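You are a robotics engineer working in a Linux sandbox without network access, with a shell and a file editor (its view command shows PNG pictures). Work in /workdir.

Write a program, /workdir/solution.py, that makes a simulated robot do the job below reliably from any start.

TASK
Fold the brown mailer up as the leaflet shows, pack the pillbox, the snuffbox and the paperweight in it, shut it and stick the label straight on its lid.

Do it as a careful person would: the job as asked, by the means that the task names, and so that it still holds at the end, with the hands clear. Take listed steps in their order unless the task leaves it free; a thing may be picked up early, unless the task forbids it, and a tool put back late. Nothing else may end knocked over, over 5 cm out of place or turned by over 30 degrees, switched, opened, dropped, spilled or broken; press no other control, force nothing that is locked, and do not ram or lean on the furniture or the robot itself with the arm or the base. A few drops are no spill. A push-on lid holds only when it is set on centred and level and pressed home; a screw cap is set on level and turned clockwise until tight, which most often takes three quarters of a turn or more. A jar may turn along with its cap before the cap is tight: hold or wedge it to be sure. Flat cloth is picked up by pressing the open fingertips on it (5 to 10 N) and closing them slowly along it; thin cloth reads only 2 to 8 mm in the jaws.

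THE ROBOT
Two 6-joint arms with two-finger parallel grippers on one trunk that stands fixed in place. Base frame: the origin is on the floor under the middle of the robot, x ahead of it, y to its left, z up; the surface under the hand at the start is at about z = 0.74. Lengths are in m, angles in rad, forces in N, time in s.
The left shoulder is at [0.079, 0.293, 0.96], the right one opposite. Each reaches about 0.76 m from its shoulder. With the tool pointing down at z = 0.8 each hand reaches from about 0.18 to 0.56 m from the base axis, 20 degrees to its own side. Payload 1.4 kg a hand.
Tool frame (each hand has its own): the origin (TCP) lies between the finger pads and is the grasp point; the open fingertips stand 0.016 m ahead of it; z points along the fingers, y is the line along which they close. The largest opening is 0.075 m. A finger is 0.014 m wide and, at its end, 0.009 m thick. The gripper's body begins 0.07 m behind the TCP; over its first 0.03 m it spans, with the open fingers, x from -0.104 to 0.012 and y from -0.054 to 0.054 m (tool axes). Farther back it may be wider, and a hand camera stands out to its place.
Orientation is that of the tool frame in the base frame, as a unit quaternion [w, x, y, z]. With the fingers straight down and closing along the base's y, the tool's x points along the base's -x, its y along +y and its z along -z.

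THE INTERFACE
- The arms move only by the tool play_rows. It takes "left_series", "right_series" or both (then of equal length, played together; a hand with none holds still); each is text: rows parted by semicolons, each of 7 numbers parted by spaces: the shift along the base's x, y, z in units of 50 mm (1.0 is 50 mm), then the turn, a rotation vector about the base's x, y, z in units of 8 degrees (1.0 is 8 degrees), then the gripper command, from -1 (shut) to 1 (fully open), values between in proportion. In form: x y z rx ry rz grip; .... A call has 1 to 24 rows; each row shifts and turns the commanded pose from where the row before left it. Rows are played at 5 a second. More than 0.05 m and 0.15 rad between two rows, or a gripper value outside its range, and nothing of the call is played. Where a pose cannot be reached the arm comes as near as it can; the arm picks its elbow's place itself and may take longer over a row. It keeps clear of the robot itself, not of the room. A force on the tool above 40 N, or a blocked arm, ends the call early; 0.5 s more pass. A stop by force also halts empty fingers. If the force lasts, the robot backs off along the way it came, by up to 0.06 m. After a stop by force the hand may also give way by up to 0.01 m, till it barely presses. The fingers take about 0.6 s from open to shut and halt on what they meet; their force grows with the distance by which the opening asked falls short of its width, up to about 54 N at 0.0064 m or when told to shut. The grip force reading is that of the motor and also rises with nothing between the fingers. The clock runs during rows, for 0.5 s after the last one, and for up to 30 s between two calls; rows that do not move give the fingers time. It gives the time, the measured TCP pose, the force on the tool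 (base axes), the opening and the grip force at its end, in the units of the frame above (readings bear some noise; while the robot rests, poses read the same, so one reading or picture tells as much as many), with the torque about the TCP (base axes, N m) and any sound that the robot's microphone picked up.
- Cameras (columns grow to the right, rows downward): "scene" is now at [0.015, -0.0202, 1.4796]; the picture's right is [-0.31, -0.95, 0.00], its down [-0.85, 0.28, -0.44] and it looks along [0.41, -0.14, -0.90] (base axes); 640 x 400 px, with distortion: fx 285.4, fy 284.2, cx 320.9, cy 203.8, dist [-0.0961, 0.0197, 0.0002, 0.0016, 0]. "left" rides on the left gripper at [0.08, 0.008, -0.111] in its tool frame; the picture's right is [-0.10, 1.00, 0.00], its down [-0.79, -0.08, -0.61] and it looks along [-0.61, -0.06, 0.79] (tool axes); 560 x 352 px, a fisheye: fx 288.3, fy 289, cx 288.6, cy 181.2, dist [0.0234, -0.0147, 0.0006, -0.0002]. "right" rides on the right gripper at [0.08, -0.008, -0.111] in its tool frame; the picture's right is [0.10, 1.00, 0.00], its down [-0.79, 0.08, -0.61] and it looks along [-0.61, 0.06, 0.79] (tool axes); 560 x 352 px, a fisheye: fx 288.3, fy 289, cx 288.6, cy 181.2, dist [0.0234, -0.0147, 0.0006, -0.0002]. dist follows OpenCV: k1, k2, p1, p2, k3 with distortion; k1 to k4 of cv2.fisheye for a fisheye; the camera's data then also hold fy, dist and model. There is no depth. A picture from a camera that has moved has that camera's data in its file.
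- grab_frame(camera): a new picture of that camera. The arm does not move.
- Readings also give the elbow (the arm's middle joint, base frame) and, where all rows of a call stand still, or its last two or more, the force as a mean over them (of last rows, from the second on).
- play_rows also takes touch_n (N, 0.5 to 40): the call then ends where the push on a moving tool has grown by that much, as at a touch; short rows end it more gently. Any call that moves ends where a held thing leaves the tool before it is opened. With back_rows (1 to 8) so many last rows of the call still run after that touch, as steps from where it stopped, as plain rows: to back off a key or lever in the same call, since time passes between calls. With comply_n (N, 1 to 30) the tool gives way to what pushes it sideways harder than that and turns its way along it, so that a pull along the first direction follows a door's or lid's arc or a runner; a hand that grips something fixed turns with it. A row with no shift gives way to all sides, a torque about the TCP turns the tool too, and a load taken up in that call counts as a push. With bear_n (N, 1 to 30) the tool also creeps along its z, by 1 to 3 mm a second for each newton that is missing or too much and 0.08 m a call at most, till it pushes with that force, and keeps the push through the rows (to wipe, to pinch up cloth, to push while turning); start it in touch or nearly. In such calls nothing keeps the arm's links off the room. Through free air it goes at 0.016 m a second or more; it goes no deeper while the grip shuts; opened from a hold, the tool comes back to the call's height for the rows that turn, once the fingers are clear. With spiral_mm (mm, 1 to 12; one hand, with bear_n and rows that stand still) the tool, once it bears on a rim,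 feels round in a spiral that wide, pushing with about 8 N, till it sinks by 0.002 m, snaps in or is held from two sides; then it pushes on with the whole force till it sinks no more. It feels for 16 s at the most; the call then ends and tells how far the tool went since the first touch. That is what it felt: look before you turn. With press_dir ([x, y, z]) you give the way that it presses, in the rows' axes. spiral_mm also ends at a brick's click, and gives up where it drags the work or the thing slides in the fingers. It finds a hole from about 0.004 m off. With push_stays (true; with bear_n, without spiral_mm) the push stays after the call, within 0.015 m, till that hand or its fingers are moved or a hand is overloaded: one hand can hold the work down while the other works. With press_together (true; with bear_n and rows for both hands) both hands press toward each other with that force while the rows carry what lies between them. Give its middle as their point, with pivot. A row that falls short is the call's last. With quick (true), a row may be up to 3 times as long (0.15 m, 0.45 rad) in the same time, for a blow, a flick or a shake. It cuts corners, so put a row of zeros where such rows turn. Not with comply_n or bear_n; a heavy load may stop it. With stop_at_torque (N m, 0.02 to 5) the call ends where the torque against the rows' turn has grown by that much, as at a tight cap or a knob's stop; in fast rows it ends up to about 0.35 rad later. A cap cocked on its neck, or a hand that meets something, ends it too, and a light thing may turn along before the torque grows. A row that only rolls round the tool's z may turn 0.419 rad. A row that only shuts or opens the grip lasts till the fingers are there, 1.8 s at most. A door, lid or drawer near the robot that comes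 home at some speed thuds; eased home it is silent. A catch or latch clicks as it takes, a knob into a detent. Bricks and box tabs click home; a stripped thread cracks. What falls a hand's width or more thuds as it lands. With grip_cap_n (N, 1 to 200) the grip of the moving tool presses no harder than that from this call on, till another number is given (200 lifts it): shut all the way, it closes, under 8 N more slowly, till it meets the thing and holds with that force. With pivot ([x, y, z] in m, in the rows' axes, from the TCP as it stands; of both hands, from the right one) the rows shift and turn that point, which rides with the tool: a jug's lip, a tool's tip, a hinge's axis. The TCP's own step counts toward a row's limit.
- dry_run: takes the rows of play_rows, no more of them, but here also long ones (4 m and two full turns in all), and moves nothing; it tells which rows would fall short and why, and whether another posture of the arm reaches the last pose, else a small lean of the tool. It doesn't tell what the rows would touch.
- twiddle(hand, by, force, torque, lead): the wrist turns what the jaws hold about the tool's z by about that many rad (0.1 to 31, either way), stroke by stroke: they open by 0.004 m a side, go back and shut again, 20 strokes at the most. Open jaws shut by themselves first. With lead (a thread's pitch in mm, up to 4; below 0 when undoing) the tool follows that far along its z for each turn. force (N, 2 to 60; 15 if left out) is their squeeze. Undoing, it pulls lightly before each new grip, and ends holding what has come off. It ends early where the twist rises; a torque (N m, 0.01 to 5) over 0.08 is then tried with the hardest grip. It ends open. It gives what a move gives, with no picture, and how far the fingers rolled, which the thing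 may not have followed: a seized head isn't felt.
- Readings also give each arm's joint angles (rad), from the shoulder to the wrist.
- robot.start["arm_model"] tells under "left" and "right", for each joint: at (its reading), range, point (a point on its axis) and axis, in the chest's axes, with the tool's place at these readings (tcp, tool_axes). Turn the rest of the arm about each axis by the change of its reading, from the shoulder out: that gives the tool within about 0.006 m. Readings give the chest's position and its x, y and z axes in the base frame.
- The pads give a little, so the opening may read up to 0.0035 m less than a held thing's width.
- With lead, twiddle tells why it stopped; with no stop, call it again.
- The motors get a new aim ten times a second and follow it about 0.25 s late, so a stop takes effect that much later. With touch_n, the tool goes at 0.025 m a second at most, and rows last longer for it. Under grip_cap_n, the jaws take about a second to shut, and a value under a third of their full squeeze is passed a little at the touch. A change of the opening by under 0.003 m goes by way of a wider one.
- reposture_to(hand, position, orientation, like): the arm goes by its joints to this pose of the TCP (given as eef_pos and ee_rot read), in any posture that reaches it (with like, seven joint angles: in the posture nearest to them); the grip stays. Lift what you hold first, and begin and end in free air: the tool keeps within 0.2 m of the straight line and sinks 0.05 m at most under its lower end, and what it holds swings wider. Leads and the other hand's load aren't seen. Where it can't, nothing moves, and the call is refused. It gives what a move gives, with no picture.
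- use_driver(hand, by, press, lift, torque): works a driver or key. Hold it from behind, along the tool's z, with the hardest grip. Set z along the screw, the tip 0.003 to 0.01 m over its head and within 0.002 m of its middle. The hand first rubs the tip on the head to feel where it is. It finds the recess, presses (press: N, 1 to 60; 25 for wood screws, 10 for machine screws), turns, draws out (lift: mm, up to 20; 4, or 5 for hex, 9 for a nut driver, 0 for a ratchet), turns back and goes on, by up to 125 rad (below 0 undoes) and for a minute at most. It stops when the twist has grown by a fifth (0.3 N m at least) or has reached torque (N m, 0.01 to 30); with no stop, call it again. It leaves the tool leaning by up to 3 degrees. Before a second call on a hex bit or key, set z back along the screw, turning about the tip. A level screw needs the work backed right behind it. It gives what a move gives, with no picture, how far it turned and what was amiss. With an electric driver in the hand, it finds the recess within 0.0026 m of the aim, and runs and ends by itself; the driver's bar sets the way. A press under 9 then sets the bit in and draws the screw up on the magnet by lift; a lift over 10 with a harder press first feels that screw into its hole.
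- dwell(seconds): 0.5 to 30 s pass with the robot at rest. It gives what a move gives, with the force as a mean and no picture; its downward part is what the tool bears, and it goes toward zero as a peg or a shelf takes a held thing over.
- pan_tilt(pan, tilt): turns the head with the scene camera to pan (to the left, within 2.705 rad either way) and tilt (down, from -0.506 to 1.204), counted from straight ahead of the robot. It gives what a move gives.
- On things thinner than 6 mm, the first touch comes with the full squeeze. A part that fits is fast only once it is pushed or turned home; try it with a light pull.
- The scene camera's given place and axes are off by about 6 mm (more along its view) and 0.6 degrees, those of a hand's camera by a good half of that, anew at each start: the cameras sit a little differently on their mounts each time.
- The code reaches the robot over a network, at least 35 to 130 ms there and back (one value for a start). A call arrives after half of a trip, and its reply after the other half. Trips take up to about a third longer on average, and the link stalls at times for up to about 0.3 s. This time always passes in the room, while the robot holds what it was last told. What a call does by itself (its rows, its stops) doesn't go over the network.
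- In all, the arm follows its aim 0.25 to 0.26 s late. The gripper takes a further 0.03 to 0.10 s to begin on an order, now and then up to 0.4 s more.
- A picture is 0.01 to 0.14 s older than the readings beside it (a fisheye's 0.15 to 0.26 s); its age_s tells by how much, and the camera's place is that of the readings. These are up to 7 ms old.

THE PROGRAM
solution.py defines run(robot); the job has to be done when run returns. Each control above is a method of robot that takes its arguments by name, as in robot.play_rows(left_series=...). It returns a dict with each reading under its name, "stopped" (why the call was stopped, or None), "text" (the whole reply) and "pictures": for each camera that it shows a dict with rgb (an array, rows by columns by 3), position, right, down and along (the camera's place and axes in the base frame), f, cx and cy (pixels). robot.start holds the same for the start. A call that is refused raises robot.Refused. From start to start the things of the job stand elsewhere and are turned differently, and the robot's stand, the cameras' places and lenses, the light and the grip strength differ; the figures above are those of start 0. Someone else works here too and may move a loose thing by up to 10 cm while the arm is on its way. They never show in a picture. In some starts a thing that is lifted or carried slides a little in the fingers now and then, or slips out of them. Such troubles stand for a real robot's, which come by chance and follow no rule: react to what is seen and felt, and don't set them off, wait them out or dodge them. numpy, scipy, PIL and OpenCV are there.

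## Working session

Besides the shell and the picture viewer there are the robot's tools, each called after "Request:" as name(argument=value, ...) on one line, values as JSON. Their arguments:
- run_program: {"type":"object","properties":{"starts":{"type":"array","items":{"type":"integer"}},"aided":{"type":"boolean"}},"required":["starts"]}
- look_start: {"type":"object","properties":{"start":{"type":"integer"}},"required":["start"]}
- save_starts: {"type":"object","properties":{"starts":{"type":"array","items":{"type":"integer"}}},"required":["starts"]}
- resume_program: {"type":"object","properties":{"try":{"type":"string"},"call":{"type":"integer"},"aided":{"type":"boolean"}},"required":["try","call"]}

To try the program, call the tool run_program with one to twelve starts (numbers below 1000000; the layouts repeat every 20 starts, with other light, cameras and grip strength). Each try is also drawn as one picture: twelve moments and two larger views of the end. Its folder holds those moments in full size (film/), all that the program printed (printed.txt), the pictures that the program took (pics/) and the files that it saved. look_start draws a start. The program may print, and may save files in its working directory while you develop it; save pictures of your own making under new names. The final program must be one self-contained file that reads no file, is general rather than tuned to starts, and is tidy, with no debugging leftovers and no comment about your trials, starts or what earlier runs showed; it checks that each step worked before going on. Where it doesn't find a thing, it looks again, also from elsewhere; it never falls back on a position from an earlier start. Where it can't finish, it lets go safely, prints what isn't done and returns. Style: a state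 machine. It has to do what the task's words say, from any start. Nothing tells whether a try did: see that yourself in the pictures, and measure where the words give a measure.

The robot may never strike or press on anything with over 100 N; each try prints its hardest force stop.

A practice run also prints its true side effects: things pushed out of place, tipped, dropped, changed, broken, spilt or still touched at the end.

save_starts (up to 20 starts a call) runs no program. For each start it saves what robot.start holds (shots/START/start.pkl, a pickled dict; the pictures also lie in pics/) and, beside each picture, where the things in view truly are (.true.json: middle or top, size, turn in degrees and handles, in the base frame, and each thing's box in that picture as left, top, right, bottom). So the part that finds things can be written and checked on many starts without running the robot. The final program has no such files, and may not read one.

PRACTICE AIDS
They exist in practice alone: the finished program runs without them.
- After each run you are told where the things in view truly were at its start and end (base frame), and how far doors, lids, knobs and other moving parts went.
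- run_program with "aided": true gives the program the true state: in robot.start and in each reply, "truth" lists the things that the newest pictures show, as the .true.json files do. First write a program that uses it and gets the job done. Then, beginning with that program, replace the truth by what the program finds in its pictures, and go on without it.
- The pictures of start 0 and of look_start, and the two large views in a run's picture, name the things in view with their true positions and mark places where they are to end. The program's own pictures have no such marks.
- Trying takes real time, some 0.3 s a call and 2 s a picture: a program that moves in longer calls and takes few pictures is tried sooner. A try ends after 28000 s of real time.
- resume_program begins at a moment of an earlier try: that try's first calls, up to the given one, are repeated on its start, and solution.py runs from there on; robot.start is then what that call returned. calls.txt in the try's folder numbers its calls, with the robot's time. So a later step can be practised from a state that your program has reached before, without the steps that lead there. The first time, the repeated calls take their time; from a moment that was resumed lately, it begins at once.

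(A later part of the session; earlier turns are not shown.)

```bash
cd /workdir && ls runs | tail -15 && wc -l src/*.py && cat dev/lg.sh
```

```text
091_start89
091_start90
091_start92
092_start107
092_start108
092_start109
092_start112
092_start91
092_start93
092_start94
092_start95
092_start96
092_start97
092_start98
092_start99
   355 src/a_base.py
   235 src/b_rig.py
    67 src/c0_model.py
    89 src/c_blank.py
   217 src/c_fit.py
    57 src/d_calib.py
   110 src/e_moves.py
   148 src/f_walls.py
   144 src/g_sides.py
   188 src/h_lid.py
    86 src/i_find.py
   123 src/i_things.py
   102 src/j_label.py
   130 src/j_zeyes.py
   363 src/k_job.py
  2414 total
#!/bin/bash
# lg.sh RUN FROMPATTERN NLINES
awk -v p="$2" '$0~p{f=1} f' /workdir/runs/$1/log.txt | grep -v "look:\|watch:" | sed -E 's/ +/ /g; s/\[ /[/g; s/\(the readings.*//; s/; the commanded.*//' | head -${3:-40} | cut -c1-${4:-150}
```

```bash
cd /workdir && cat src/k_job.py
```

```text
# -------------------------------------------------------- the state machine

FOLDING_X, BOXING_X, SHUTTING_X, LABELLING_YAW = 0.30, 0.412, 0.392, 30
FEEDER_REACH = 0.315
STRIP = ('outer', 'top', 'inner')
LOCKED_SIDE = {'outer': 90, 'top': 84, 'inner': 96, 'front ear': 90, 'back ear': 90}


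class Job:
    """Each state checks its goal against the latest survey, acts if it isn't met, and names the next state."""

    def __init__(self, robot):
        self.rig = Rig(robot)
        self.eyes = Eyes(self.rig)
        self.attempts = Counter()
        self.to_do = ['fold the mailer', 'pack the things', 'shut the mailer', 'stick the label']
        self.mailer, self.label, self.hold, self.middle = None, None, None, 0.0
        self.spots, self.locked, self.fixed = {}, set(), {}

    def run(self):
        state = self.find_blank
        while state:
            state = self.step(state)

    def step(self, state):
        """Run one state. If an arm couldn't make its move, the state begins again after a new look."""
        try:
            return state()
        except (OutOfReach, self.rig.robot.Refused) as trouble:
            self.attempt(f'go on: {trouble}'.split('[')[0], 3)
            let_go(self.rig)
            if self.label:
                self.survey()
            return state

    def attempt(self, what, most):
        self.attempts[what] += 1
        if self.attempts[what] > most:
            raise Failure(f'could not {what}')

    def survey(self, expected=None, pose=None):
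        """Look at the mailer again, given the likely angles of the hinges that were just worked on, or its likely new pose."""
        mailer, expected = Mailer(pose or self.mailer.pose, self.mailer.angles), expected or {}
        self.rig.card = np.vstack([Shape(mailer).points(), Shape(mailer.folded(expected)).points()])
        self.mailer = self.eyes.survey(mailer, expected, self.fixed)
        self.rig.card = Shape(self.mailer).points()

    def site(self, x, yaw=0):
        return Pose.level(x, self.middle, yaw)

    def border(self):
        return max(self.middle, self.mailer.pose.p[1] - 0.01)

    def stands_at(self, goal, along=0.012, across=0.02, turned=4):
        step = goal.step_to(self.mailer.pose)
        return abs(step[0]) < along and abs(step[1]) < across and abs(np.degrees(step[5])) < turned

    def move_mailer(self, goal):
        """Slide the half-folded mailer: by its side strips while they lie flat, later by its front wall."""
        self.attempt('slide the mailer into place', 16)
        if all(self.mailer[f'{hand} outer'] < 15 for hand in HANDS):
            drag_blank(self.rig, self.mailer.pose, goal, STRIP_HOLDS)
        else:
            drag_box(self.rig, self.mailer.pose, goal)
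        self.survey(pose=goal)

    def put_back(self):
        """Slide the mailer back if the work on it has pushed it off its site. Tells whether it had to."""
        strayed = not self.stands_at(self.site(BOXING_X), 0.024, 0.035, 8)
        if strayed:
            self.move_mailer(self.site(BOXING_X))
        return strayed

    # ------------------------------------------------------- getting ready

    def find_blank(self):
        self.attempt('find the flat mailer', 4)
        park(self.rig)
        blank = self.eyes.find_blank(self.attempts['find the flat mailer'])
        if blank is None:
            return self.find_blank
        self.mailer = Mailer(blank)
        return self.calibrate

    def calibrate(self):
        for hand in HANDS:
            if not self.rig.arms[hand].sightings:
                self.attempt(f'calibrate the {hand} hand', 3)
                calibrate_hand(self.rig, hand, self.mailer.pose)
                park(self.rig)
                blank = self.eyes.find_blank(1)
                if blank is None or np.linalg.norm(blank.step_to(self.mailer.pose)[[0, 1, 5]] * (1, 1, 0.2)) > 0.004:
                    self.rig.arms[hand].forget()
                    return self.find_blank
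                return self.calibrate
        return self.find_label

    def find_label(self):
        self.label = self.eyes.find_label()
        self.rig.feeder = self.label * Pose((0.0453, 0, -FEEDER_SIZE[2] / 2))
        self.middle = max(0.0, self.rig.feeder.apply(lattice((-60, 60), (-59, 59), 0))[:, 1].max() + FEEDER_REACH)
        return self.clear_table

    def clear_table(self):
        """Set aside the things that stand where the mailer is to be folded."""
        self.spots = self.eyes.find_things()
        crowding = [name for name, spot in self.spots.items() if in_the_way(spot.p, self.border())]
        if not crowding:
            self.survey()
            return self.centre_blank
        self.attempt('clear the table', 9)
        self.shift_thing(max(crowding, key=lambda name: self.spots[name].p[1]))
        return self.clear_table

    def take_thing(self, name, packing):
        """Pick a thing up after a close look at it, and tell how it is held."""
        others = [spot.p for other, spot in self.spots.items() if other != name]
        for _ in range(3):
            grasp = choose_grasp(self.rig, name, self.spots[name], others, packing)
            if grasp is None:
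                return None
            before, spot = self.spots[name], self.eyes.look_closely(name, self.spots[name], grasp)
            if spot is None:
                return None
            self.spots[name] = spot
            if np.linalg.norm(spot.p - before.p) < 0.008:
                grasp = choose_grasp(self.rig, name, spot, others, packing) if name == 'snuffbox' else grasp
                return grasp if grasp and pick(self.rig, spot.p, grasp) else None
        return None

    def shift_thing(self, name):
        grasp = self.take_thing(name, False)
        if grasp:
            goal = choose_aside(self.rig, name, grasp, self.border(), [spot.p for other, spot in self.spots.items() if other != name])
            carry(self.rig, grasp, [goal.shifted(0.036 * EZ), goal])
        self.rig.move('left', [self.rig.aimed('left') * Pose((0, 0, -0.04))], 0.12)

    def centre_blank(self):
        if self.stands_at(self.site(FOLDING_X + 0.004)):
            return self.lift_back_wall
        self.attempt('slide the blank into place', 5)
        drag_blank(self.rig, self.mailer.pose, self.site(FOLDING_X + 0.002), FLAT_HOLDS)
        self.survey(pose=self.site(FOLDING_X))
        return self.centre_blank

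    # --------------------------------------------------------------- folding

    def lift_back_wall(self):
        if self.mailer['back'] > 16:
            return self.raise_back_wall
        self.attempt('lift the back wall', 6)
        lift_back(self.rig, self.mailer)
        self.survey({'back': 26, 'lid': 0, 'right wing': 0})
        return self.centre_blank if self.mailer['back'] < 4 else self.lift_back_wall

    def raise_back_wall(self):
        if self.mailer['back'] > 74:
            return self.make_room
        self.attempt('raise the back wall', 4)
        press_back(self.rig, self.mailer)
        self.survey({'back': 85, 'lid': 0, 'tuck': 0, 'left back ear': -20, 'right back ear': -20})
        return self.raise_back_wall

    def make_room(self):
        """Move the mailer away from the robot, so that a hand fits in front of it."""
        if self.stands_at(self.site(BOXING_X + 0.003), 0.012, 0.025, 6):
            return self.lift_front_wall
        self.move_mailer(self.site(BOXING_X + 0.004))
        return self.make_room

    def lift_front_wall(self):
        if self.mailer['front'] > 36:
            return self.raise_front_wall
        self.attempt('lift the front wall', 4)
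        lift_front(self.rig, self.mailer)
        self.survey({'front': 50, 'back': self.mailer['back']})
        return self.make_room if self.mailer['front'] < 4 else self.lift_front_wall

    def raise_front_wall(self):
        tries = self.attempts['raise the front wall']
        if self.mailer['front'] > (85 if tries < 2 else 80):
            return self.fold_ears
        if not self.put_back():
            self.attempt('raise the front wall', 4)
            press_front(self.rig, self.mailer, 3 * min(tries, 2))
            self.survey({'front': 87, 'left front ear': 0, 'right front ear': 0})
        return self.raise_front_wall

    def fold_ears(self):
        for hand in ('right', 'left'):
            tries = self.attempts[f'fold the {hand} ears']
            back, front = (self.mailer[f'{hand} {wall} ear'] < (78 if tries < 3 else 74) for wall in ('back', 'front'))
            if back or front:
                if not self.put_back():
                    self.attempt(f'fold the {hand} ears', 4)
                    fold_ears(self.rig, self.mailer, hand, ('back', 'front') if back else ('front',), 6 * min(tries, 2))
                    self.survey({f'{hand} back ear': 86, f'{hand} front ear': 86})
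                return self.fold_ears
        self.fixed |= {name: self.mailer[name] for name in NAMES if name.endswith('ear')}
        return self.fold_sides

    def fold_sides(self):
        hand = next((hand for hand in ('right', 'left') if hand not in self.locked), None)
        if hand is None:
            self.to_do.remove('fold the mailer')
            return self.pack_things
        if self.put_back():
            return self.fold_sides
        rig, side, strip = self.rig, self.mailer.side(hand), [f'{hand} {name}' for name in STRIP]
        outer, top, inner = (self.mailer[name] for name in strip)
        edge, raised = strip_point(outer, top + inner), outer > 29 or top + inner > 45
        self.attempt(f'roll in the {hand} wall', 13)
        hold_floor(rig, self.mailer.side(OTHER[hand]))
        leaning = min(self.mailer['front'], self.mailer['back']) < 83 and self.attempts['nudges'] <= self.attempts['rolls'] + raised
        if leaning or not self.attempts['nudges']:
            self.attempts['nudges'] += 1
            nudge_walls(rig, side, self.mailer['back'])
            expected = {'front': 87, 'back': 88}
        elif raised:
            self.attempts['rolls'] += 1
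            clicks = rig.clicks
            roll_side(rig, side, edge, top + inner > 80)
            lock_side(rig, side, clicks)
            self.survey(dict(zip(strip, (90, 84, 96) if rig.clicks > clicks else (52, 45, 65))))
            if self.mailer[strip[0]] > 80 and self.mailer[strip[1]] + self.mailer[strip[2]] > 160:
                self.locked.add(hand)
                self.fixed |= {f'{hand} {name}': angle for name, angle in LOCKED_SIDE.items()}
            return self.fold_sides
        elif 2 * outer + top + inner > 8:
            raise_side(rig, side, edge)
            expected = dict(zip(strip, (42, 23, 2)))
        else:
            crease_side(rig, side)
            expected = dict(zip(strip, (1, 18, 2)))
        leave_floor(rig, self.mailer.side(OTHER[hand]))
        self.survey(expected)
        return self.fold_sides

    # --------------------------------------------------------------- packing

    def pack_things(self):
        if self.put_back():
            return self.pack_things
        self.spots = self.eyes.find_things()
        left_out = [name for name, spot in self.spots.items() if not inside(spot.p, self.mailer.pose)]
        if not left_out:
            self.to_do.remove('pack the things')
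            return self.place_box
        name, box = left_out[0], self.mailer.pose
        self.attempt(f'pack the {name}', 6)
        if choose_grasp(self.rig, name, self.spots[name], [self.spots[other].p for other in left_out[1:]], True):
            taken = [box.local(spot.p)[1] / MM for other, spot in self.spots.items() if other not in left_out]
            slot = max(SLOTS, key=lambda v: min(slot_room(v, taken), SLOT_ROOM))
            if slot_room(slot, taken) < SLOT_ROOM:
                widen_slot(self.rig, box, slot, taken)
            grasp = self.take_thing(name, True)
            if grasp:
                pack(self.rig, name, grasp, box, slot)
        else:
            self.shift_thing(name)
        self.survey()
        return self.pack_things

    # -------------------------------------------------------------- shutting

    def place_box(self):
        goal = Pose.level(SHUTTING_X, max(0.0, self.middle - 0.09), 0)
        if self.stands_at(goal, 0.012, 0.02, 5):
            return self.fold_wings
        self.move_mailer(goal)
        return self.place_box

    def fold_wings(self):
        for hand in HANDS:
            if self.mailer[f'{hand} wing'] < 60:
                self.attempt(f'fold the {hand} wing', 3)
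                block_box(self.rig, self.mailer.side(OTHER[hand]))
                fold_wing(self.rig, self.mailer.side(hand), self.mailer['back'] + self.mailer['lid'] / 2)
                unblock_box(self.rig, self.mailer.side(OTHER[hand]))
                self.survey({f'{hand} wing': 86, 'lid': self.mailer['lid']})
                return self.fold_wings
        return self.fold_tuck

    def fold_tuck(self):
        if self.mailer['tuck'] > 32:
            return self.shut_lid
        self.attempt('fold the tuck', 3)
        fold_tuck(self.rig, self.mailer.side('right'), self.mailer['back'] + self.mailer['lid'] * 0.65)
        self.survey({'tuck': 50, 'lid': self.mailer['lid']})
        return self.fold_tuck

    def shut_lid(self):
        if is_shut(self.mailer):
            self.to_do.remove('shut the mailer')
            return self.turn_box
        self.attempt('shut the lid', 6)
        self.fixed |= {f'{hand} wing': 88 for hand in HANDS}
        if is_shut(self.mailer, NEARLY_SHUT):
            press_lid(self.rig, self.mailer)
        else:
            close_lid(self.rig, self.mailer, lambda angles: self.eyes.glance(self.mailer, angles, self.fixed))
        self.survey({'front': 89, 'back': 91, 'lid': 90, 'tuck': 88})
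        return self.shut_lid

    # ------------------------------------------------------------- labelling

    def turn_box(self):
        goal = Pose.level(0.415, 0, LABELLING_YAW)
        if self.stands_at(goal):
            return self.take_label
        self.attempt('turn the box for the label', 4)
        slide_box(self.rig, self.mailer.pose, goal)
        self.survey(pose=goal)
        return self.turn_box

    def take_label(self):
        self.attempt('take the label', 4)
        rig, box = self.rig, self.mailer.pose
        rig.play({'left': rig.swing('left', watch_pose(box, 'left'))})
        label = self.eyes.look_at_label(self.label)
        if label is None:
            self.label = self.eyes.find_label()
            return self.take_label
        hold = choose_hold(rig, label, box)
        take_label(rig, label, hold)
        self.hold = hold._replace(pitch=LAY_PITCH)
        rig.play({'right': rig.swing('right', label_pose(label_place(box), self.hold, *OVER_LID))})
        return self.stick_label

    def stick_label(self):
        rig, box = self.rig, self.mailer.pose
        slip = self.eyes.label_slip(self.hold)
        if slip is None:
            return self.take_label
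        lay_label(rig, box, self.hold, slip)
        rig.play({'right': rig.swing('right', PARK['right'])})
        press_label(rig, box)
        self.survey()
        return self.check_parcel

    def check_parcel(self):
        if not is_shut(self.mailer):
            self.attempt('keep the lid shut', 3)
            press_lid(self.rig, self.mailer)
            self.survey({'lid': 90})
            return self.check_parcel
        label = self.eyes.label_on_lid(self.mailer.pose)
        if label is None or abs(wrap(label.yaw, 180)) > 6:
            raise Failure('the label is not seen lying straight on the lid')
        self.to_do.remove('stick the label')
        park(self.rig)
        return None


def run(robot):
    job = Job(robot)
    try:
        job.run()
    except Failure as trouble:
        let_go(job.rig)
        print(f'Stopped: {trouble}. Not done: {", ".join(job.to_do)}.')
```

```bash
cd /workdir && cat src/h_lid.py && cat src/e_moves.py
```

```text
# ------------------------------------------------------------------ the lid

WING_TOP = 151
STOP_ATTITUDE = (50, 18, 42)
SQUARE_BACK, NEARLY_SHUT = 91, 22
TUCK_WEDGED, GRIP_DEPTH = 118, 24
PITCH_RANGE = (-50, 10)
PRESS_HOME = [(71, 112, 17, 5), (76, 62, 15, 5), (83, 18, 22, 6), (90, -10, 20, 10)]


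def drag_box(rig, box, goal):
    """Pinch the folded box by its front wall and slide it to the goal."""
    point, att, step = np.array([-WALL_U - 2, 10, 30]), (90, 0, 30), box.step_to(goal)
    first, last, above = Side(box, 'right'), Side(goal, 'right'), np.array([0, 28, 50])
    rows = rig.swing('right', first.pose(point + 2 * above, att), 0.04)
    rig.play({'right': rows + rig.line('right', [first.pose(point, att)], after=rows[-1])})
    rig.grip('right', 0)
    way = [Side(box.nudged(step * share), 'right').pose(point, att) for share in np.linspace(0, 1, 5)[1:]]
    rig.move('right', way, 0.06, 20)
    rig.move('right', [last.leg(point, att, gap=20), last.leg(point + 1.5 * above, att)])


def block_box(rig, side):
    """Stand a fingertip against the front end of a side wall, so that the box cannot turn that way."""
    att = (0, -20, 35)
    point = np.array([-36, OUTER_V + CARD / 2 + side.reach(att, -EY) - 1, 28])
    rows = rig.swing(side.hand, side.pose(point + (0, 50, 60), att), 0)
    rig.play({side.hand: rows + rig.line(side.hand, [side.pose(point + 12 * EY, att), side.pose(point, att)], after=rows[-1])})


def unblock_box(rig, side):
    rig.play({side.hand: let_up(rig, side.hand, side.vector((0, 60, 50)) * MM)})


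def fold_wing(rig, side, back):
    """Pinch a wing of the upright lid and turn it far in, so that it springs back to square."""
    wall = Flap((WALL_U, WING_V, CARD / 2), EX, 108)
    wing, lean = Flap(wall.point(back), EY, 27, -EX), 48

    def leg(angle, gap=0, drawn=0):
        pose = side.pose(wing.point(angle), tilted(90 - angle, lean)) * Pose((0, 0, -drawn * MM))
        return Leg(pose, gap * MM, np.r_[0, 0, 0, 0.15 * side.sign * EZ * (angle > 100)])

    start = leg(0, 36, 50)
    rows = rig.swing(side.hand, leg(0, 36, 90).pose, start.gap)
    rig.play({side.hand: rows + rig.line(side.hand, [start, leg(0, 36)], after=rows[-1])})
    rig.move(side.hand, [leg(0)])
    rig.grip(side.hand, 0)
    rig.move(side.hand, [leg(angle) for angle in np.linspace(0, WING_TOP, 12)[1:]], spin=40)
    rig.robot.dwell(seconds=12)
    rig.move(side.hand, [leg(angle) for angle in np.linspace(WING_TOP, 92, 5)[1:]], spin=40)
    rig.move(side.hand, [leg(89, 24), leg(89, 24, 50)])


def fold_tuck(rig, side, back):
    """Pinch the tuck down to its hinge and bend it forwards."""
    hinge = Flap((WALL_U, 35, CARD / 2), EX, TUCK_U - WALL_U).point(back)
    tuck, first = Flap(hinge, EZ, 8, -EX), back - 90

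    def leg(angle, gap, radius=8, give=0.0):
        push = np.array([2.5, 0, -6]) * (gap == 0) * np.clip(angle / 15, 0, 1) * give
        return side.leg(tuck.point(angle, radius), (90, 0, 22, -angle), push, gap)

    start = leg(first + 8, 44, 66)
    rows = rig.swing(side.hand, start.pose.shifted(side.vector((-20, 40, 10)) * MM), start.gap)
    rig.play({side.hand: rows + rig.line(side.hand, [start, leg(first + 8, 44)], after=rows[-1])})
    rig.move(side.hand, [leg(first + 4, 0)], 0.02)
    rig.grip(side.hand, 0)
    rig.move(side.hand, [leg(angle, 0, give=1) for angle in (20, 40, 60, 80)], spin=30)
    rig.robot.dwell(seconds=4)
    rig.move(side.hand, [leg(60, 0, give=0.4), leg(45, 0)], spin=30)
    rig.grip(side.hand, 0.03)
    rig.move(side.hand, [leg(45, 30, 70)])


class Straddle:
    """The jaws astride the lid's front edge, with the back wall, the lid and the tuck at these angles."""

    def __init__(self, side, back, lid, tuck):
        self.hinge = Flap((WALL_U, 5, CARD / 2), EX, LID_U - WALL_U).point(back)
        self.edge = Flap(Flap(self.hinge, EX, LID_LENGTH).point(back + lid), EX, 50)
        self.side, self.lid, self.tuck = side, back + lid, back + lid + tuck

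    def leg(self, behind, ahead, clear=0.0, push=(0, 0)):
        """One fingertip `behind` the edge and `clear` of the lid, the other `ahead` of it on the tuck; `push` is along u and z."""
        rear, front = self.edge.point(self.lid, -behind, CARD / 2 + clear), self.edge.point(self.tuck, ahead, CARD / 2)
        u, _, z = rear - front
        gap, pitch = np.hypot(u, z), np.clip(np.degrees(np.arctan2(-z, u)), *PITCH_RANGE)
        lever = gap / 2 * (sind(pitch) * EZ - cosd(pitch) * EX)
        return Leg(self.side.pose(front - lever if pitch > 0 else rear + lever, (90, 0, 42, pitch)), gap * MM, self.side.wrench((push[0], 0, push[1]), lever * (clear > 1)))


def feel_lid(rig, side):
    """From where the fingertips astride the lid's edge are: the angles of lid and tuck, and each tip's distance from the edge."""
    def bearing(point, hinge):
        u, _, z = point - hinge
        return np.degrees(np.arctan2(z, u) + CARD / 2 / np.hypot(u, z)) % 360, np.hypot(u, z)

    tip, hinge = rig.tip(side.hand), Straddle(side, SQUARE_BACK, 0, 0).hinge
    front, rear = sorted((side.local(tip.apply(way * rig.opening(side.hand) / 2 * EY)) for way in (-1, 1)), key=lambda point: point[0])
    lid, radius = bearing(rear, hinge)
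    tuck, ahead = bearing(front, Flap(hinge, EX, LID_LENGTH).point(lid))
    return lid - SQUARE_BACK, tuck - lid, LID_LENGTH - radius, ahead


def wedge_tuck(rig, mailer):
    """Press the tuck down, far from its hinge, till it and the lid are wedged between the jaws. Tells whether they are."""
    side, start = mailer.side('right'), np.array([mailer['back'], mailer['lid'], mailer['tuck']])
    lid = np.interp(mailer['back'] + mailer['lid'], (86, 104, 146), (6, 20, 50))
    goal, slope = np.array([SQUARE_BACK, lid, TUCK_WEDGED]), np.interp(lid, (6, 20, 50), (18, 32, 72))

    def leg(share, ahead, clear, force, slope):
        return Straddle(side, *(start + share * (goal - start))).leg(GRIP_DEPTH, ahead, clear, (force * sind(slope), -force * cosd(slope)))

    first = leg(-0.15 * (mailer['lid'] > 25), 38, 8, 0, 0)
    rows = rig.swing('right', first.pose.shifted(side.vector((-8, 25, 45)) * MM), first.gap)
    rig.play({'right': rows + rig.line('right', [first.pose.shifted(0.016 * EZ)], after=rows[-1])})
    rig.move('right', [first, leg(0.3, 41, 8, 3.4, slope - 12), leg(0.65, 41, 6, 5.6, slope), leg(1, 31, 2, 7.5, slope)], 0.04)
    for _ in range(2):
        _, tuck, behind, ahead = feel_lid(rig, side)
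        if 90 < tuck < TUCK_WEDGED - 1:
            narrower = np.radians(TUCK_WEDGED + 4 - tuck) * min(behind, ahead) * 0.85
            rig.grip('right', rig.row['right'].gap - np.clip(narrower, 3.2, 7) * MM)
    return feel_lid(rig, side)[1] > 105


def lower_lid(rig, box, locate):
    """Carry the lid down with the tuck wedged against it, till wings and tuck are in. Gives the box's pose then, or None.

    The box may slide meanwhile; `locate` finds it, given the angles of lid and tuck.
    """
    side = Side(box, 'right')
    lid, tuck, *tips = feel_lid(rig, side)

    def leg(angle, more):
        push = [np.interp(angle, (20, 45, 68), parts) for parts in ((-1.6, -1.2, 0), (-7.5, -5, -5))] + more * np.array([-0.45, -0.89])
        return Straddle(side, SQUARE_BACK, angle, tuck).leg(*tips, 0, push)._replace(gap=None)

    for goal, enough in ((46, 39), (69, 64)):
        for more in (0, 2.5, 5, 8):
            if lid < enough:
                rig.move('right', [leg(angle, more) for angle in ([goal] if more else np.linspace(lid + 6, goal, 4))], 0.05)
                side = Side(locate({'back': SQUARE_BACK, 'lid': feel_lid(rig, side)[0], 'tuck': tuck + 6}), 'right')
                lid = feel_lid(rig, side)[0]
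        if lid < enough:
            return None
    return side.box


def seat_lid(rig, box):
    """Let the tuck go against the front wall and press the lid home."""
    side = Side(box, 'right')
    rig.move('right', [Straddle(side, SQUARE_BACK, lid, tuck).leg(GRIP_DEPTH, ahead, 0, (0, -down)) for lid, tuck, ahead, down in PRESS_HOME], 0.05)
    rig.robot.dwell(seconds=10)


def close_lid(rig, mailer, locate):
    """Shut the lid. If it is half shut already, the left hand stands behind the box so that it cannot slide away."""
    behind, backed = mailer.side('left'), mailer['lid'] > 25
    if backed:
        stop = np.array([WALL_U + CARD / 2 + behind.reach(STOP_ATTITUDE, -EX) + 1, 20, behind.reach(STOP_ATTITUDE, -EZ)])
        hold_down(rig, behind, stop, STOP_ATTITUDE, np.array([-2, 0, -14]))
    box = wedge_tuck(rig, mailer) and lower_lid(rig, mailer.pose, locate)
    if box:
        seat_lid(rig, box)
    else:
        rig.move('right', [Leg(None, 0.055, NO_PUSH)])
    rows = {'right': let_up(rig, 'right', 0.06 * EZ)}
    if backed:
        rows['left'] = let_up(rig, 'left', behind.vector((0, 40, 75)) * MM)
    rig.play(rows)


def is_shut(mailer, gape=2.5):
    return mailer['back'] + mailer['lid'] > 180 - gape


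def press_lid(rig, mailer):
    """Press home a lid whose tuck is inside the box."""
    side, att = mailer.side('right'), (20, -10, 15)
    lid = Flap(Straddle(side, SQUARE_BACK, 0, 0).hinge, EX, LID_LENGTH - 22)
    legs = [side.leg(lid.point(SQUARE_BACK + angle, behind=4), att, -down * EZ) for angle, down in ((mailer['lid'] - 10, 0), (mailer['lid'], 3), (90, 10))]
    rows = rig.swing('right', legs[0].pose.shifted(0.04 * EZ), 0)
    rig.play({'right': rows + rig.line('right', legs, 0.05, after=rows[-1])})
    rig.robot.dwell(seconds=20)
    rig.play({'right': let_up(rig, 'right', 0.06 * EZ)})


# ------------------------------------------------------------ basic moves

class Side:
    """The mailer's frame as one hand sees it, in mm: u towards the lid, w out to that hand's side, z up.

    An attitude is (yaw, lean along u, lean along w), in degrees; yaw 90 has the hand's camera outwards.
    A fourth angle, if given, pitches the hand so placed towards the lid.
    """

    def __init__(self, box, hand):
        self.box, self.hand, self.sign = box, hand, SIDE[hand]

    def pose(self, point, att):
        yaw, ahead, out, pitch = (*att, 0)[:4]
        axes = attitude(-self.sign * yaw, np.hypot(ahead, out), np.degrees(np.arctan2(self.sign * out, ahead)))
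        return self.box * Pose(np.multiply(point, (MM, self.sign * MM, MM)), about(EY, pitch) @ axes)

    def vector(self, parts):
        return self.box.R @ np.multiply(parts, (1, self.sign, 1))

    def wrench(self, push, lever=(0, 0, 0)):
        """Force and torque at the tip point for a push that acts `lever` away from it."""
        return np.r_[self.vector(push), np.cross(self.vector(lever) * MM, self.vector(push))]

    def leg(self, point, att, push=(0, 0, 0), gap=None):
        return Leg(self.pose(point, att), None if gap is None else gap * MM, self.wrench(push))

    def reach(self, att, direction):
        """How far the shut, rounded fingertips stand out from the tip point in this direction."""
        x, y, z = self.pose((0, 0, 0), att).R.T @ self.vector(direction)
        return 2 * abs(x) + 4.5 * abs(y) + 3 * (1 - z)

    def local(self, point):
        return self.box.local(point) * (1, self.sign, 1) / MM


def tilted(yaw, lean):
    """The attitude of a hand that leans towards its camera, so that its two fingertips stay level."""
    return yaw, -lean * cosd(yaw), lean * sind(yaw)


def hold_down(rig, side, point, att, force=24.0, gap=0, height=70):
    """Press on the card with the fingertips."""
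    point, push = np.array(point, float), -force * EZ if np.isscalar(force) else force
    rows = rig.swing(side.hand, side.pose(point + height * EZ, att), gap * MM)
    rows += rig.line(side.hand, [side.leg(point + 12 * EZ, att)], after=rows[-1])
    rows += rig.line(side.hand, [side.leg(point, att), side.leg(point, att, push)], 0.04, after=rows[-1])
    return rig.play({side.hand: rows})


def let_up(rig, hand, shift):
    """Rows that take the push off and draw the hand back."""
    return rig.line(hand, [Leg(None, push=NO_PUSH), rig.aimed(hand).shifted(shift)], 0.12)


def stroke(rig, hand, legs, speed=0.06, spin=35.0):
    """Move one hand through legs while the other, if it holds the card down, takes up its sideways push."""
    rows = {hand: rig.line(hand, legs, speed, spin)}
    holder, before = rig.row[OTHER[hand]], rig.row[hand].push[:3]
    if holder.push[2] < -5:
        lever = rig.aimed(hand).p - rig.aimed(OTHER[hand]).p
        change = [row.push[:3] - before for row in rows[hand]]
        rows[OTHER[hand]] = [holder._replace(push=holder.push - np.r_[0.35 * c[:2], 0, 0, 0, 0.45 * np.cross(lever, c)[2]]) for c in change]
    return rig.play(rows)


DRAG_FOLLOWS = 0.82
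FLAT_HOLDS = [((u, 80, CARD), (8, ahead, 10)) for ahead in (0, -10, 10) for u in (80, 115, 45, 15)]
STRIP_HOLDS = [((-22, 188, CARD), (yaw, ahead, 14)) for ahead in (0, 8, -8) for yaw in (8, 20)]


def drag_blank(rig, box, goal, holds):
    """Press on the card with both hands and draw it to the goal. It slips, so the hands go a little farther.

    Each hand takes the first of the holds, each a point and an attitude, that leaves it room.
    """
    step, above, legs = box.step_to(goal) / DRAG_FOLLOWS, {}, {}
    count = 1 + int(abs(step[5]) / 0.15)
    for hand in HANDS:
        way = [Side(box.nudged(step * k / count), hand) for k in range(count + 1)]
        point, att = max(holds, key=lambda hold: min(0.04, rig.room(hand, [way[0].pose(*hold), way[-1].pose(*hold)])))
        above[hand] = rig.swing(hand, way[0].pose(point + 70 * EZ, att), 0)
        stops = [side.leg(point, att, -7 * EZ) for side in way]
        rubs = [np.r_[3.5 * unit(b.pose.p - a.pose.p + 1e-9), 0, 0, 0] for a, b in zip(stops, stops[1:])]
        legs[hand] = [way[0].leg(point + 10 * EZ, att), way[0].leg(point, att), stops[0]]
        legs[hand] += [stop._replace(push=stop.push + rub) for stop, rub in zip(stops, rubs[:1] + rubs)]
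        legs[hand] += [stops[-1], Leg(None, push=NO_PUSH), way[-1].pose(point + 15 * EZ, att), way[-1].pose(np.add(point, (-15, 25, 60)), att)]
    rig.play(above)
    return rig.play(rig.together(legs, 0.06))


def slide_box(rig, box, goal):
    """Clamp the shut box between the hands by its side walls and slide it to the goal."""
    step, legs, above = box.step_to(goal), {}, {}
    count, wall = 1 + int(abs(step[5]) / 0.15), np.array([0, 100, 32])
    for hand in HANDS:
        way = [Side(box.nudged(step * k / count), hand) for k in range(count + 1)]
        first, last = way[0], way[-1]
        att = max(((yaw, ahead, 16) for ahead in (0, -8, 8, -15, 15) for yaw in (8, 0, 16)),
                  key=lambda att: min(0.02, rig.room(hand, [first.pose(wall + 15 * EY, att), last.pose(wall + 15 * EY, att)])))
        above[hand] = rig.swing(hand, first.pose(wall + (0, 15, 71), att), 0)
        clamps = [side.leg(wall + 5 * EY, att, -5 * EY) for side in way]
        rubs = [np.r_[1.5 * unit(b.pose.p - a.pose.p + 1e-9), 0, 0, 0] for a, b in zip(clamps, clamps[1:])]
        legs[hand] = [first.leg(wall + (0, 15, 11), att), first.leg(wall + 13 * EY, att), clamps[0]]
        legs[hand] += [clamp._replace(push=clamp.push + rub) for clamp, rub in zip(clamps, rubs[:1] + rubs)]
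        legs[hand] += [clamps[-1], *(last.leg(wall + way_out, att) for way_out in ((0, 8, 1), (0, 18, 5), (0, 20, 61)))]
    rig.play(above)
    return rig.play(rig.together(legs, 0.05))
```

```bash
cd /workdir && cat src/j_zeyes.py src/i_find.py
```

```text
# ------------------------------------------------------------------ looking

def watch_pose(box, hand):
    """A pose from which a hand's camera has the whole mailer in view."""
    level = Pose.level(max(box.p[0], 0.345), box.p[1], np.clip(box.yaw, -8, 8))
    return Side(level, hand).pose((-70, 160, 220), (25, -8, 22))


THING_AREA, LABEL_AREA = ((0.44, 0.2), (0.29, 0.42)), ((0.38, -0.38), (0.22, 0.24))


class Eyes:
    """Finds the things of the job in the cameras' pictures."""

    def __init__(self, rig):
        self.rig, self.views = rig, []

    def find_blank(self, attempt):
        """The flat blank's pose by the scene camera, which is set right by it."""
        rig = self.rig
        rig.robot.pan_tilt(pan=(0, -0.25, 0.25, 0)[attempt % 4 - 1], tilt=1.12)
        view = rig.look('scene')
        blank, fit = search_blank(view, Pose.level(0.32, 0, 0), 0.27, np.arange(-48, 49, 4))
        for reaches in ((12, 8, 5, 3), (4, 3, 3)):
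            camera, _ = camera_from_blank(view, blank, view.pose, reaches, (0.02, 0.03))
            if camera is None:
                return None
            seen = view.pose * camera.inverse() * blank
            blank = Pose.level(*view.on_level(view.project(seen.p)[None], TABLE_Z)[0, :2], seen.yaw)
        camera, _ = camera_from_blank(view, blank, view.pose, (4, 3, 3), (0.006, 0.01))
        if camera is None:
            return None
        rig.scene_error = rig.scene_error * view.pose.inverse() * camera
        return blank

    def watch(self, box):
        """Pictures of the mailer from both hands and the head."""
        rig = self.rig
        rig.fly({hand: watch_pose(box, hand) for hand in HANDS}, OPENING)
        return [rig.look('scene'), rig.look('left', steady=True), rig.look('right')]

    def survey(self, mailer, expected, fixed):
        """The mailer as it is now. If it isn't seen where it should be, it is sought all over the table."""
        for attempt in range(3):
            self.views = self.watch(mailer.pose)
            seen, support = fit_mailer(self.views, mailer, expected, fixed)
            if support < 0.8 * WELL_SEEN:
                park(self.rig)
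                guess = mailer.folded(expected) if attempt else mailer
                pose, _ = search_mailer(self.rig.look('scene'), guess, 0.22, mailer.pose.yaw + np.arange(-90, 91, 6))
                mailer = Mailer(pose, mailer.angles)
            elif attempt or np.linalg.norm(seen.pose.p - mailer.pose.p) < 0.07:
                return seen.folded({'lid': 180 - seen['back'] - lid_gape(self.views[1:], seen.pose)}) if is_shut(seen, NEARLY_SHUT) else seen
            else:
                mailer, self.rig.card = seen, Shape(seen).points()
        raise Failure('lost sight of the mailer')

    def glance(self, mailer, expected, fixed):
        """The mailer's pose by the head and the left hand, while the right hand is at work on it."""
        fit = Fit([self.rig.look('scene'), self.rig.look('left')], mailer.folded(expected | fixed))
        fit.refine((12, 8, 5, 3), [0.3 if name in fixed else 8 if name in expected else 2 for name in NAMES])
        return fit.mailer.pose if fit.support().sum() > WELL_SEEN / 2 else mailer.pose

    def tour(self, hand, area, z):
        """Views of an area, each with the part to search: from the head with the hands parked, then also from a hand over it."""
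        rig, (middle, reach) = self.rig, area
        park(rig)
        yield rig.look('scene'), middle, reach
        for share in ((0, 0), (-0.3, 0.45), (0.3, 0.3), (0, -0.45)):
            target = middle + np.multiply(share, reach) * (1, SIDE[hand])
            pose = looking_at(hand, np.r_[target, z], 0, 0, 0, 0.36)
            pose.p[0] = np.clip(pose.p[0], 0.27, 0.42)
            if rig.arms[hand].room(pose) > 0:
                rig.play({hand: rig.swing(hand, pose, OPENING)})
                yield rig.look('scene'), middle, reach
                yield rig.look(hand, steady=True), target, 0.18

    def find_things(self):
        """Where each of the things to pack stands."""
        spots = {}
        for view, around, reach in self.tour('left', THING_AREA, TABLE_Z):
            for name in THINGS.keys() - spots.keys():
                spot, score = find_thing(view, name, around, reach)
                if score > 0.7:
                    spots[name] = spot
            if len(spots) == len(THINGS):
                return {name: spots[name] for name in THINGS}
        raise Failure('could not find the ' + ' and the '.join(THINGS.keys() - spots.keys()))

    def look_closely(self, name, spot, grasp):
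        """A thing's pose from just before the grasp, or None if it isn't there."""
        rig = self.rig
        rig.fly({'left': grasp_pose(spot.p, grasp) * Pose((0, 0, -0.07))}, OPENING)
        view = rig.look('left', steady=True)
        for reach, least in ((0.045, 0.5), (0.12, 0.65)):
            found, score = find_thing(view, name, spot.p[:2], reach)
            if score > least:
                return found
        return None

    def find_label(self):
        """The label's pose on its feeder."""
        for view, around, reach in self.tour('right', LABEL_AREA, LABEL_Z):
            label, score = find_label(view, around, reach)
            if score > 0.7:
                return label
        raise Failure('could not find the label')

    def look_at_label(self, label):
        """The label's pose from close by, or None if it isn't there."""
        rig = self.rig
        rig.play({'right': rig.swing('right', looking_at('right', label.p, label.yaw, 0, 0, 0.19), OPENING)})
        label, score = find_label(rig.look('right', steady=True), label.p[:2], 0.07)
        return label if score > 0.7 else None

    def label_slip(self, hold):
        """How the label lies in the right hand, against how it should, or None if it isn't there."""
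        rig = self.rig
        meant = label_in_hand(rig.tip('right'), hold)
        fits = [fit_label(view, fit_label(view, meant)[0]) for view in (rig.look('scene'), rig.look('left'))]
        label, score = fits[0] if fits[0][1] > 0.4 else max(fits, key=lambda fit: fit[1])
        return None if score < 0.2 else meant.inverse() * label if score > 0.4 else Pose()

    def label_on_lid(self, box):
        """The label's pose against its place on the lid by the latest survey, or None if it isn't there."""
        place = label_place(box)
        label, score = max((find_label(view, place.p[:2], 0.07, place.p[2]) for view in self.views), key=lambda found: min(found[1], 0.8))
        return place.inverse() * label if score > 0.6 else None


# --------------------------------------- things and label in pictures

def level_grid(around, reach, cell, z):
    """Points of a level grid, rows along y and columns along x."""
    xs, ys = (np.arange(-r, r + cell / 2, cell) + middle for middle, r in zip(around, np.broadcast_to(reach, 2)))
    return np.stack([*np.meshgrid(xs, ys), np.full((len(ys), len(xs)), z)], -1)


def best_match(evidence, cell, inner, outer, yaws=(0,)):
    """Where a patch of evidence fills a rounded box of half sizes `inner` and ends before `outer`: score, row, column, yaw."""
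    grid, best = level_grid((0, 0), np.hypot(*outer) // cell * cell + 3 * cell, cell, 0), (-np.inf,)
    padded = np.pad(np.float32(evidence), len(grid) // 2)
    for yaw in yaws:
        spots, power = np.abs(Pose.level(0, 0, yaw, 0).local(grid)[..., :2]), 2 if inner[0] == inner[1] else 8
        core, near, rim = (((spots / size) ** power).sum(axis=2) < 1 for size in (inner, outer, np.add(outer, 3 * cell)))
        scores = cv2.matchTemplate(padded, np.float32(core / core.sum() - 1.5 * (rim & ~near) / (rim & ~near).sum()), cv2.TM_CCORR)
        _, score, _, (column, row) = cv2.minMaxLoc(scores)
        best = max(best, (score, row, column, yaw))
    return best


def grown(mask, cells):
    return cv2.dilate(np.uint8(mask), np.ones((2 * int(cells) + 1,) * 2)) > 0


MARKS = {'pillbox': (22, (14, 14), (20, 20)), 'snuffbox': (22, (11, 18), (17, 25)), 'paperweight': (9, (14, 14), (27, 27))}


def find_thing(view, name, around, reach):
    """A thing's pose on the table by the colour of its top, and how fully that shows (0 to 1)."""
    height, inner, outer = (np.multiply(size, MM) for size in MARKS[name])
    cell = 0.002 if np.max(reach) > 0.15 else 0.001
    grid = level_grid(around, reach, cell, TABLE_Z + height)
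    pixels = view.project(grid)
    red, yellow, light = (view.sample(image, pixels) for image in (view.red, view.yellow, view.light))
    marks = {'pillbox': (red > 0.23) & (yellow < 0.12), 'snuffbox': (red < -0.12) & (yellow > 0.1)}
    if name in marks:
        glare = (light > 380) & ((red > 0.05) & (yellow < 0.06) if name == 'pillbox' else red < -0.004)
        mark = marks[name] | glare & grown(marks[name], 0.012 / cell)
    else:
        mark = ((yellow > 0.17) | (light > 520) & (yellow > 0.09)) & (red > -0.04) & ~grown(marks['pillbox'] | marks['snuffbox'], 0.006 / cell)
        outer = np.maximum(outer, -0.02 / unit(np.r_[around, TABLE_Z] - view.pose.p)[2]).clip(0, 0.036)
    mark = ~grown(~grown(mark, 0.003 / cell), 0.003 / cell)
    score, row, column, yaw = best_match(mark, cell, inner, outer, range(0, 180, 15) if name == 'snuffbox' else (0,))
    middle = grid[row, column]
    for _ in range(3 * (score > 0.2)):
        points = grid[mark & (np.linalg.norm(grid - middle, axis=2) < outer[1] + 0.002)]
        middle, (xx, xy, _, yy) = points.mean(axis=0), np.cov(points[:, :2].T).ravel()
        yaw = np.degrees(np.arctan2(2 * xy, xx - yy)) / 2 + 90
    return Pose.level(*middle[:2], yaw), score


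LABEL_LENGTH, LABEL_WIDTH, LABEL_Z = 75, 50, TABLE_Z + FEEDER_SIZE[2]


def fit_label(view, label):
    """The label's pose, set right within its own plane by its bright edges, and the share of them that shows."""
    half = np.array([LABEL_LENGTH, LABEL_WIDTH, 0]) / 2
    outward = np.repeat([EX, -EX, EY, -EY], [9, 9, 13, 13], axis=0)
    along = np.concatenate([np.linspace(-0.85, 0.85, count) for count in (9, 9, 13, 13)])
    points = half * (outward + along[:, None] * np.cross(EZ, outward))
    J = np.c_[outward[:, :2], np.cross(points, outward)[:, 2], np.ones(len(points))]
    for reach in (8, 5, 3):
        offsets = np.arange(-reach - 2, reach + 2.1, 0.25)
        light = view.sample(view.light, view.project(label.apply((points[:, None] + offsets[:, None] * outward[:, None]) * MM)), np.nan)
        drop = np.nan_to_num(light[:, :-16] - light[:, 16:]) * (light[:, :-16] > 430)
        top = (drop - 0.8 * drop.max(axis=1, keepdims=True)).clip(0) + 1e-9
        miss, clear, step = top @ offsets[8:-8] / top.sum(axis=1), drop.max(axis=1) > 90, np.zeros(4)
        for width in (reach, 2, 1):
            robust = J.T * clear / (1 + ((miss - J @ step) / width) ** 2)
            step = np.linalg.solve(robust @ J + np.diag([0.01, 0.01, 10, 3]), robust @ miss)
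        label = label * Pose((step[0] * MM, step[1] * MM, 0), turn(step[2] * EZ))
    return label, np.mean(clear & (np.abs(miss - J @ step) < 1.5))


def find_label(view, around, reach, z=LABEL_Z):
    """The pose of a label that lies level at this height, and how fully it shows (0 to 1)."""
    cell = 0.002
    grid = level_grid(around, reach, cell, z)
    white = view.sample((view.light > 450) & (np.abs(view.red) < 0.04) & (np.abs(view.yellow) < 0.06), view.project(grid))
    white = cv2.morphologyEx(white, cv2.MORPH_CLOSE, np.ones((5, 5)))
    filled, row, column, yaw = best_match(white, cell, (0.033, 0.021), (0.042, 0.030), range(-80, 81, 8))
    label, edged = fit_label(view, Pose.level(*grid[row, column, :2], yaw, z))
    return label, min(filled + 0.1, edged)
```

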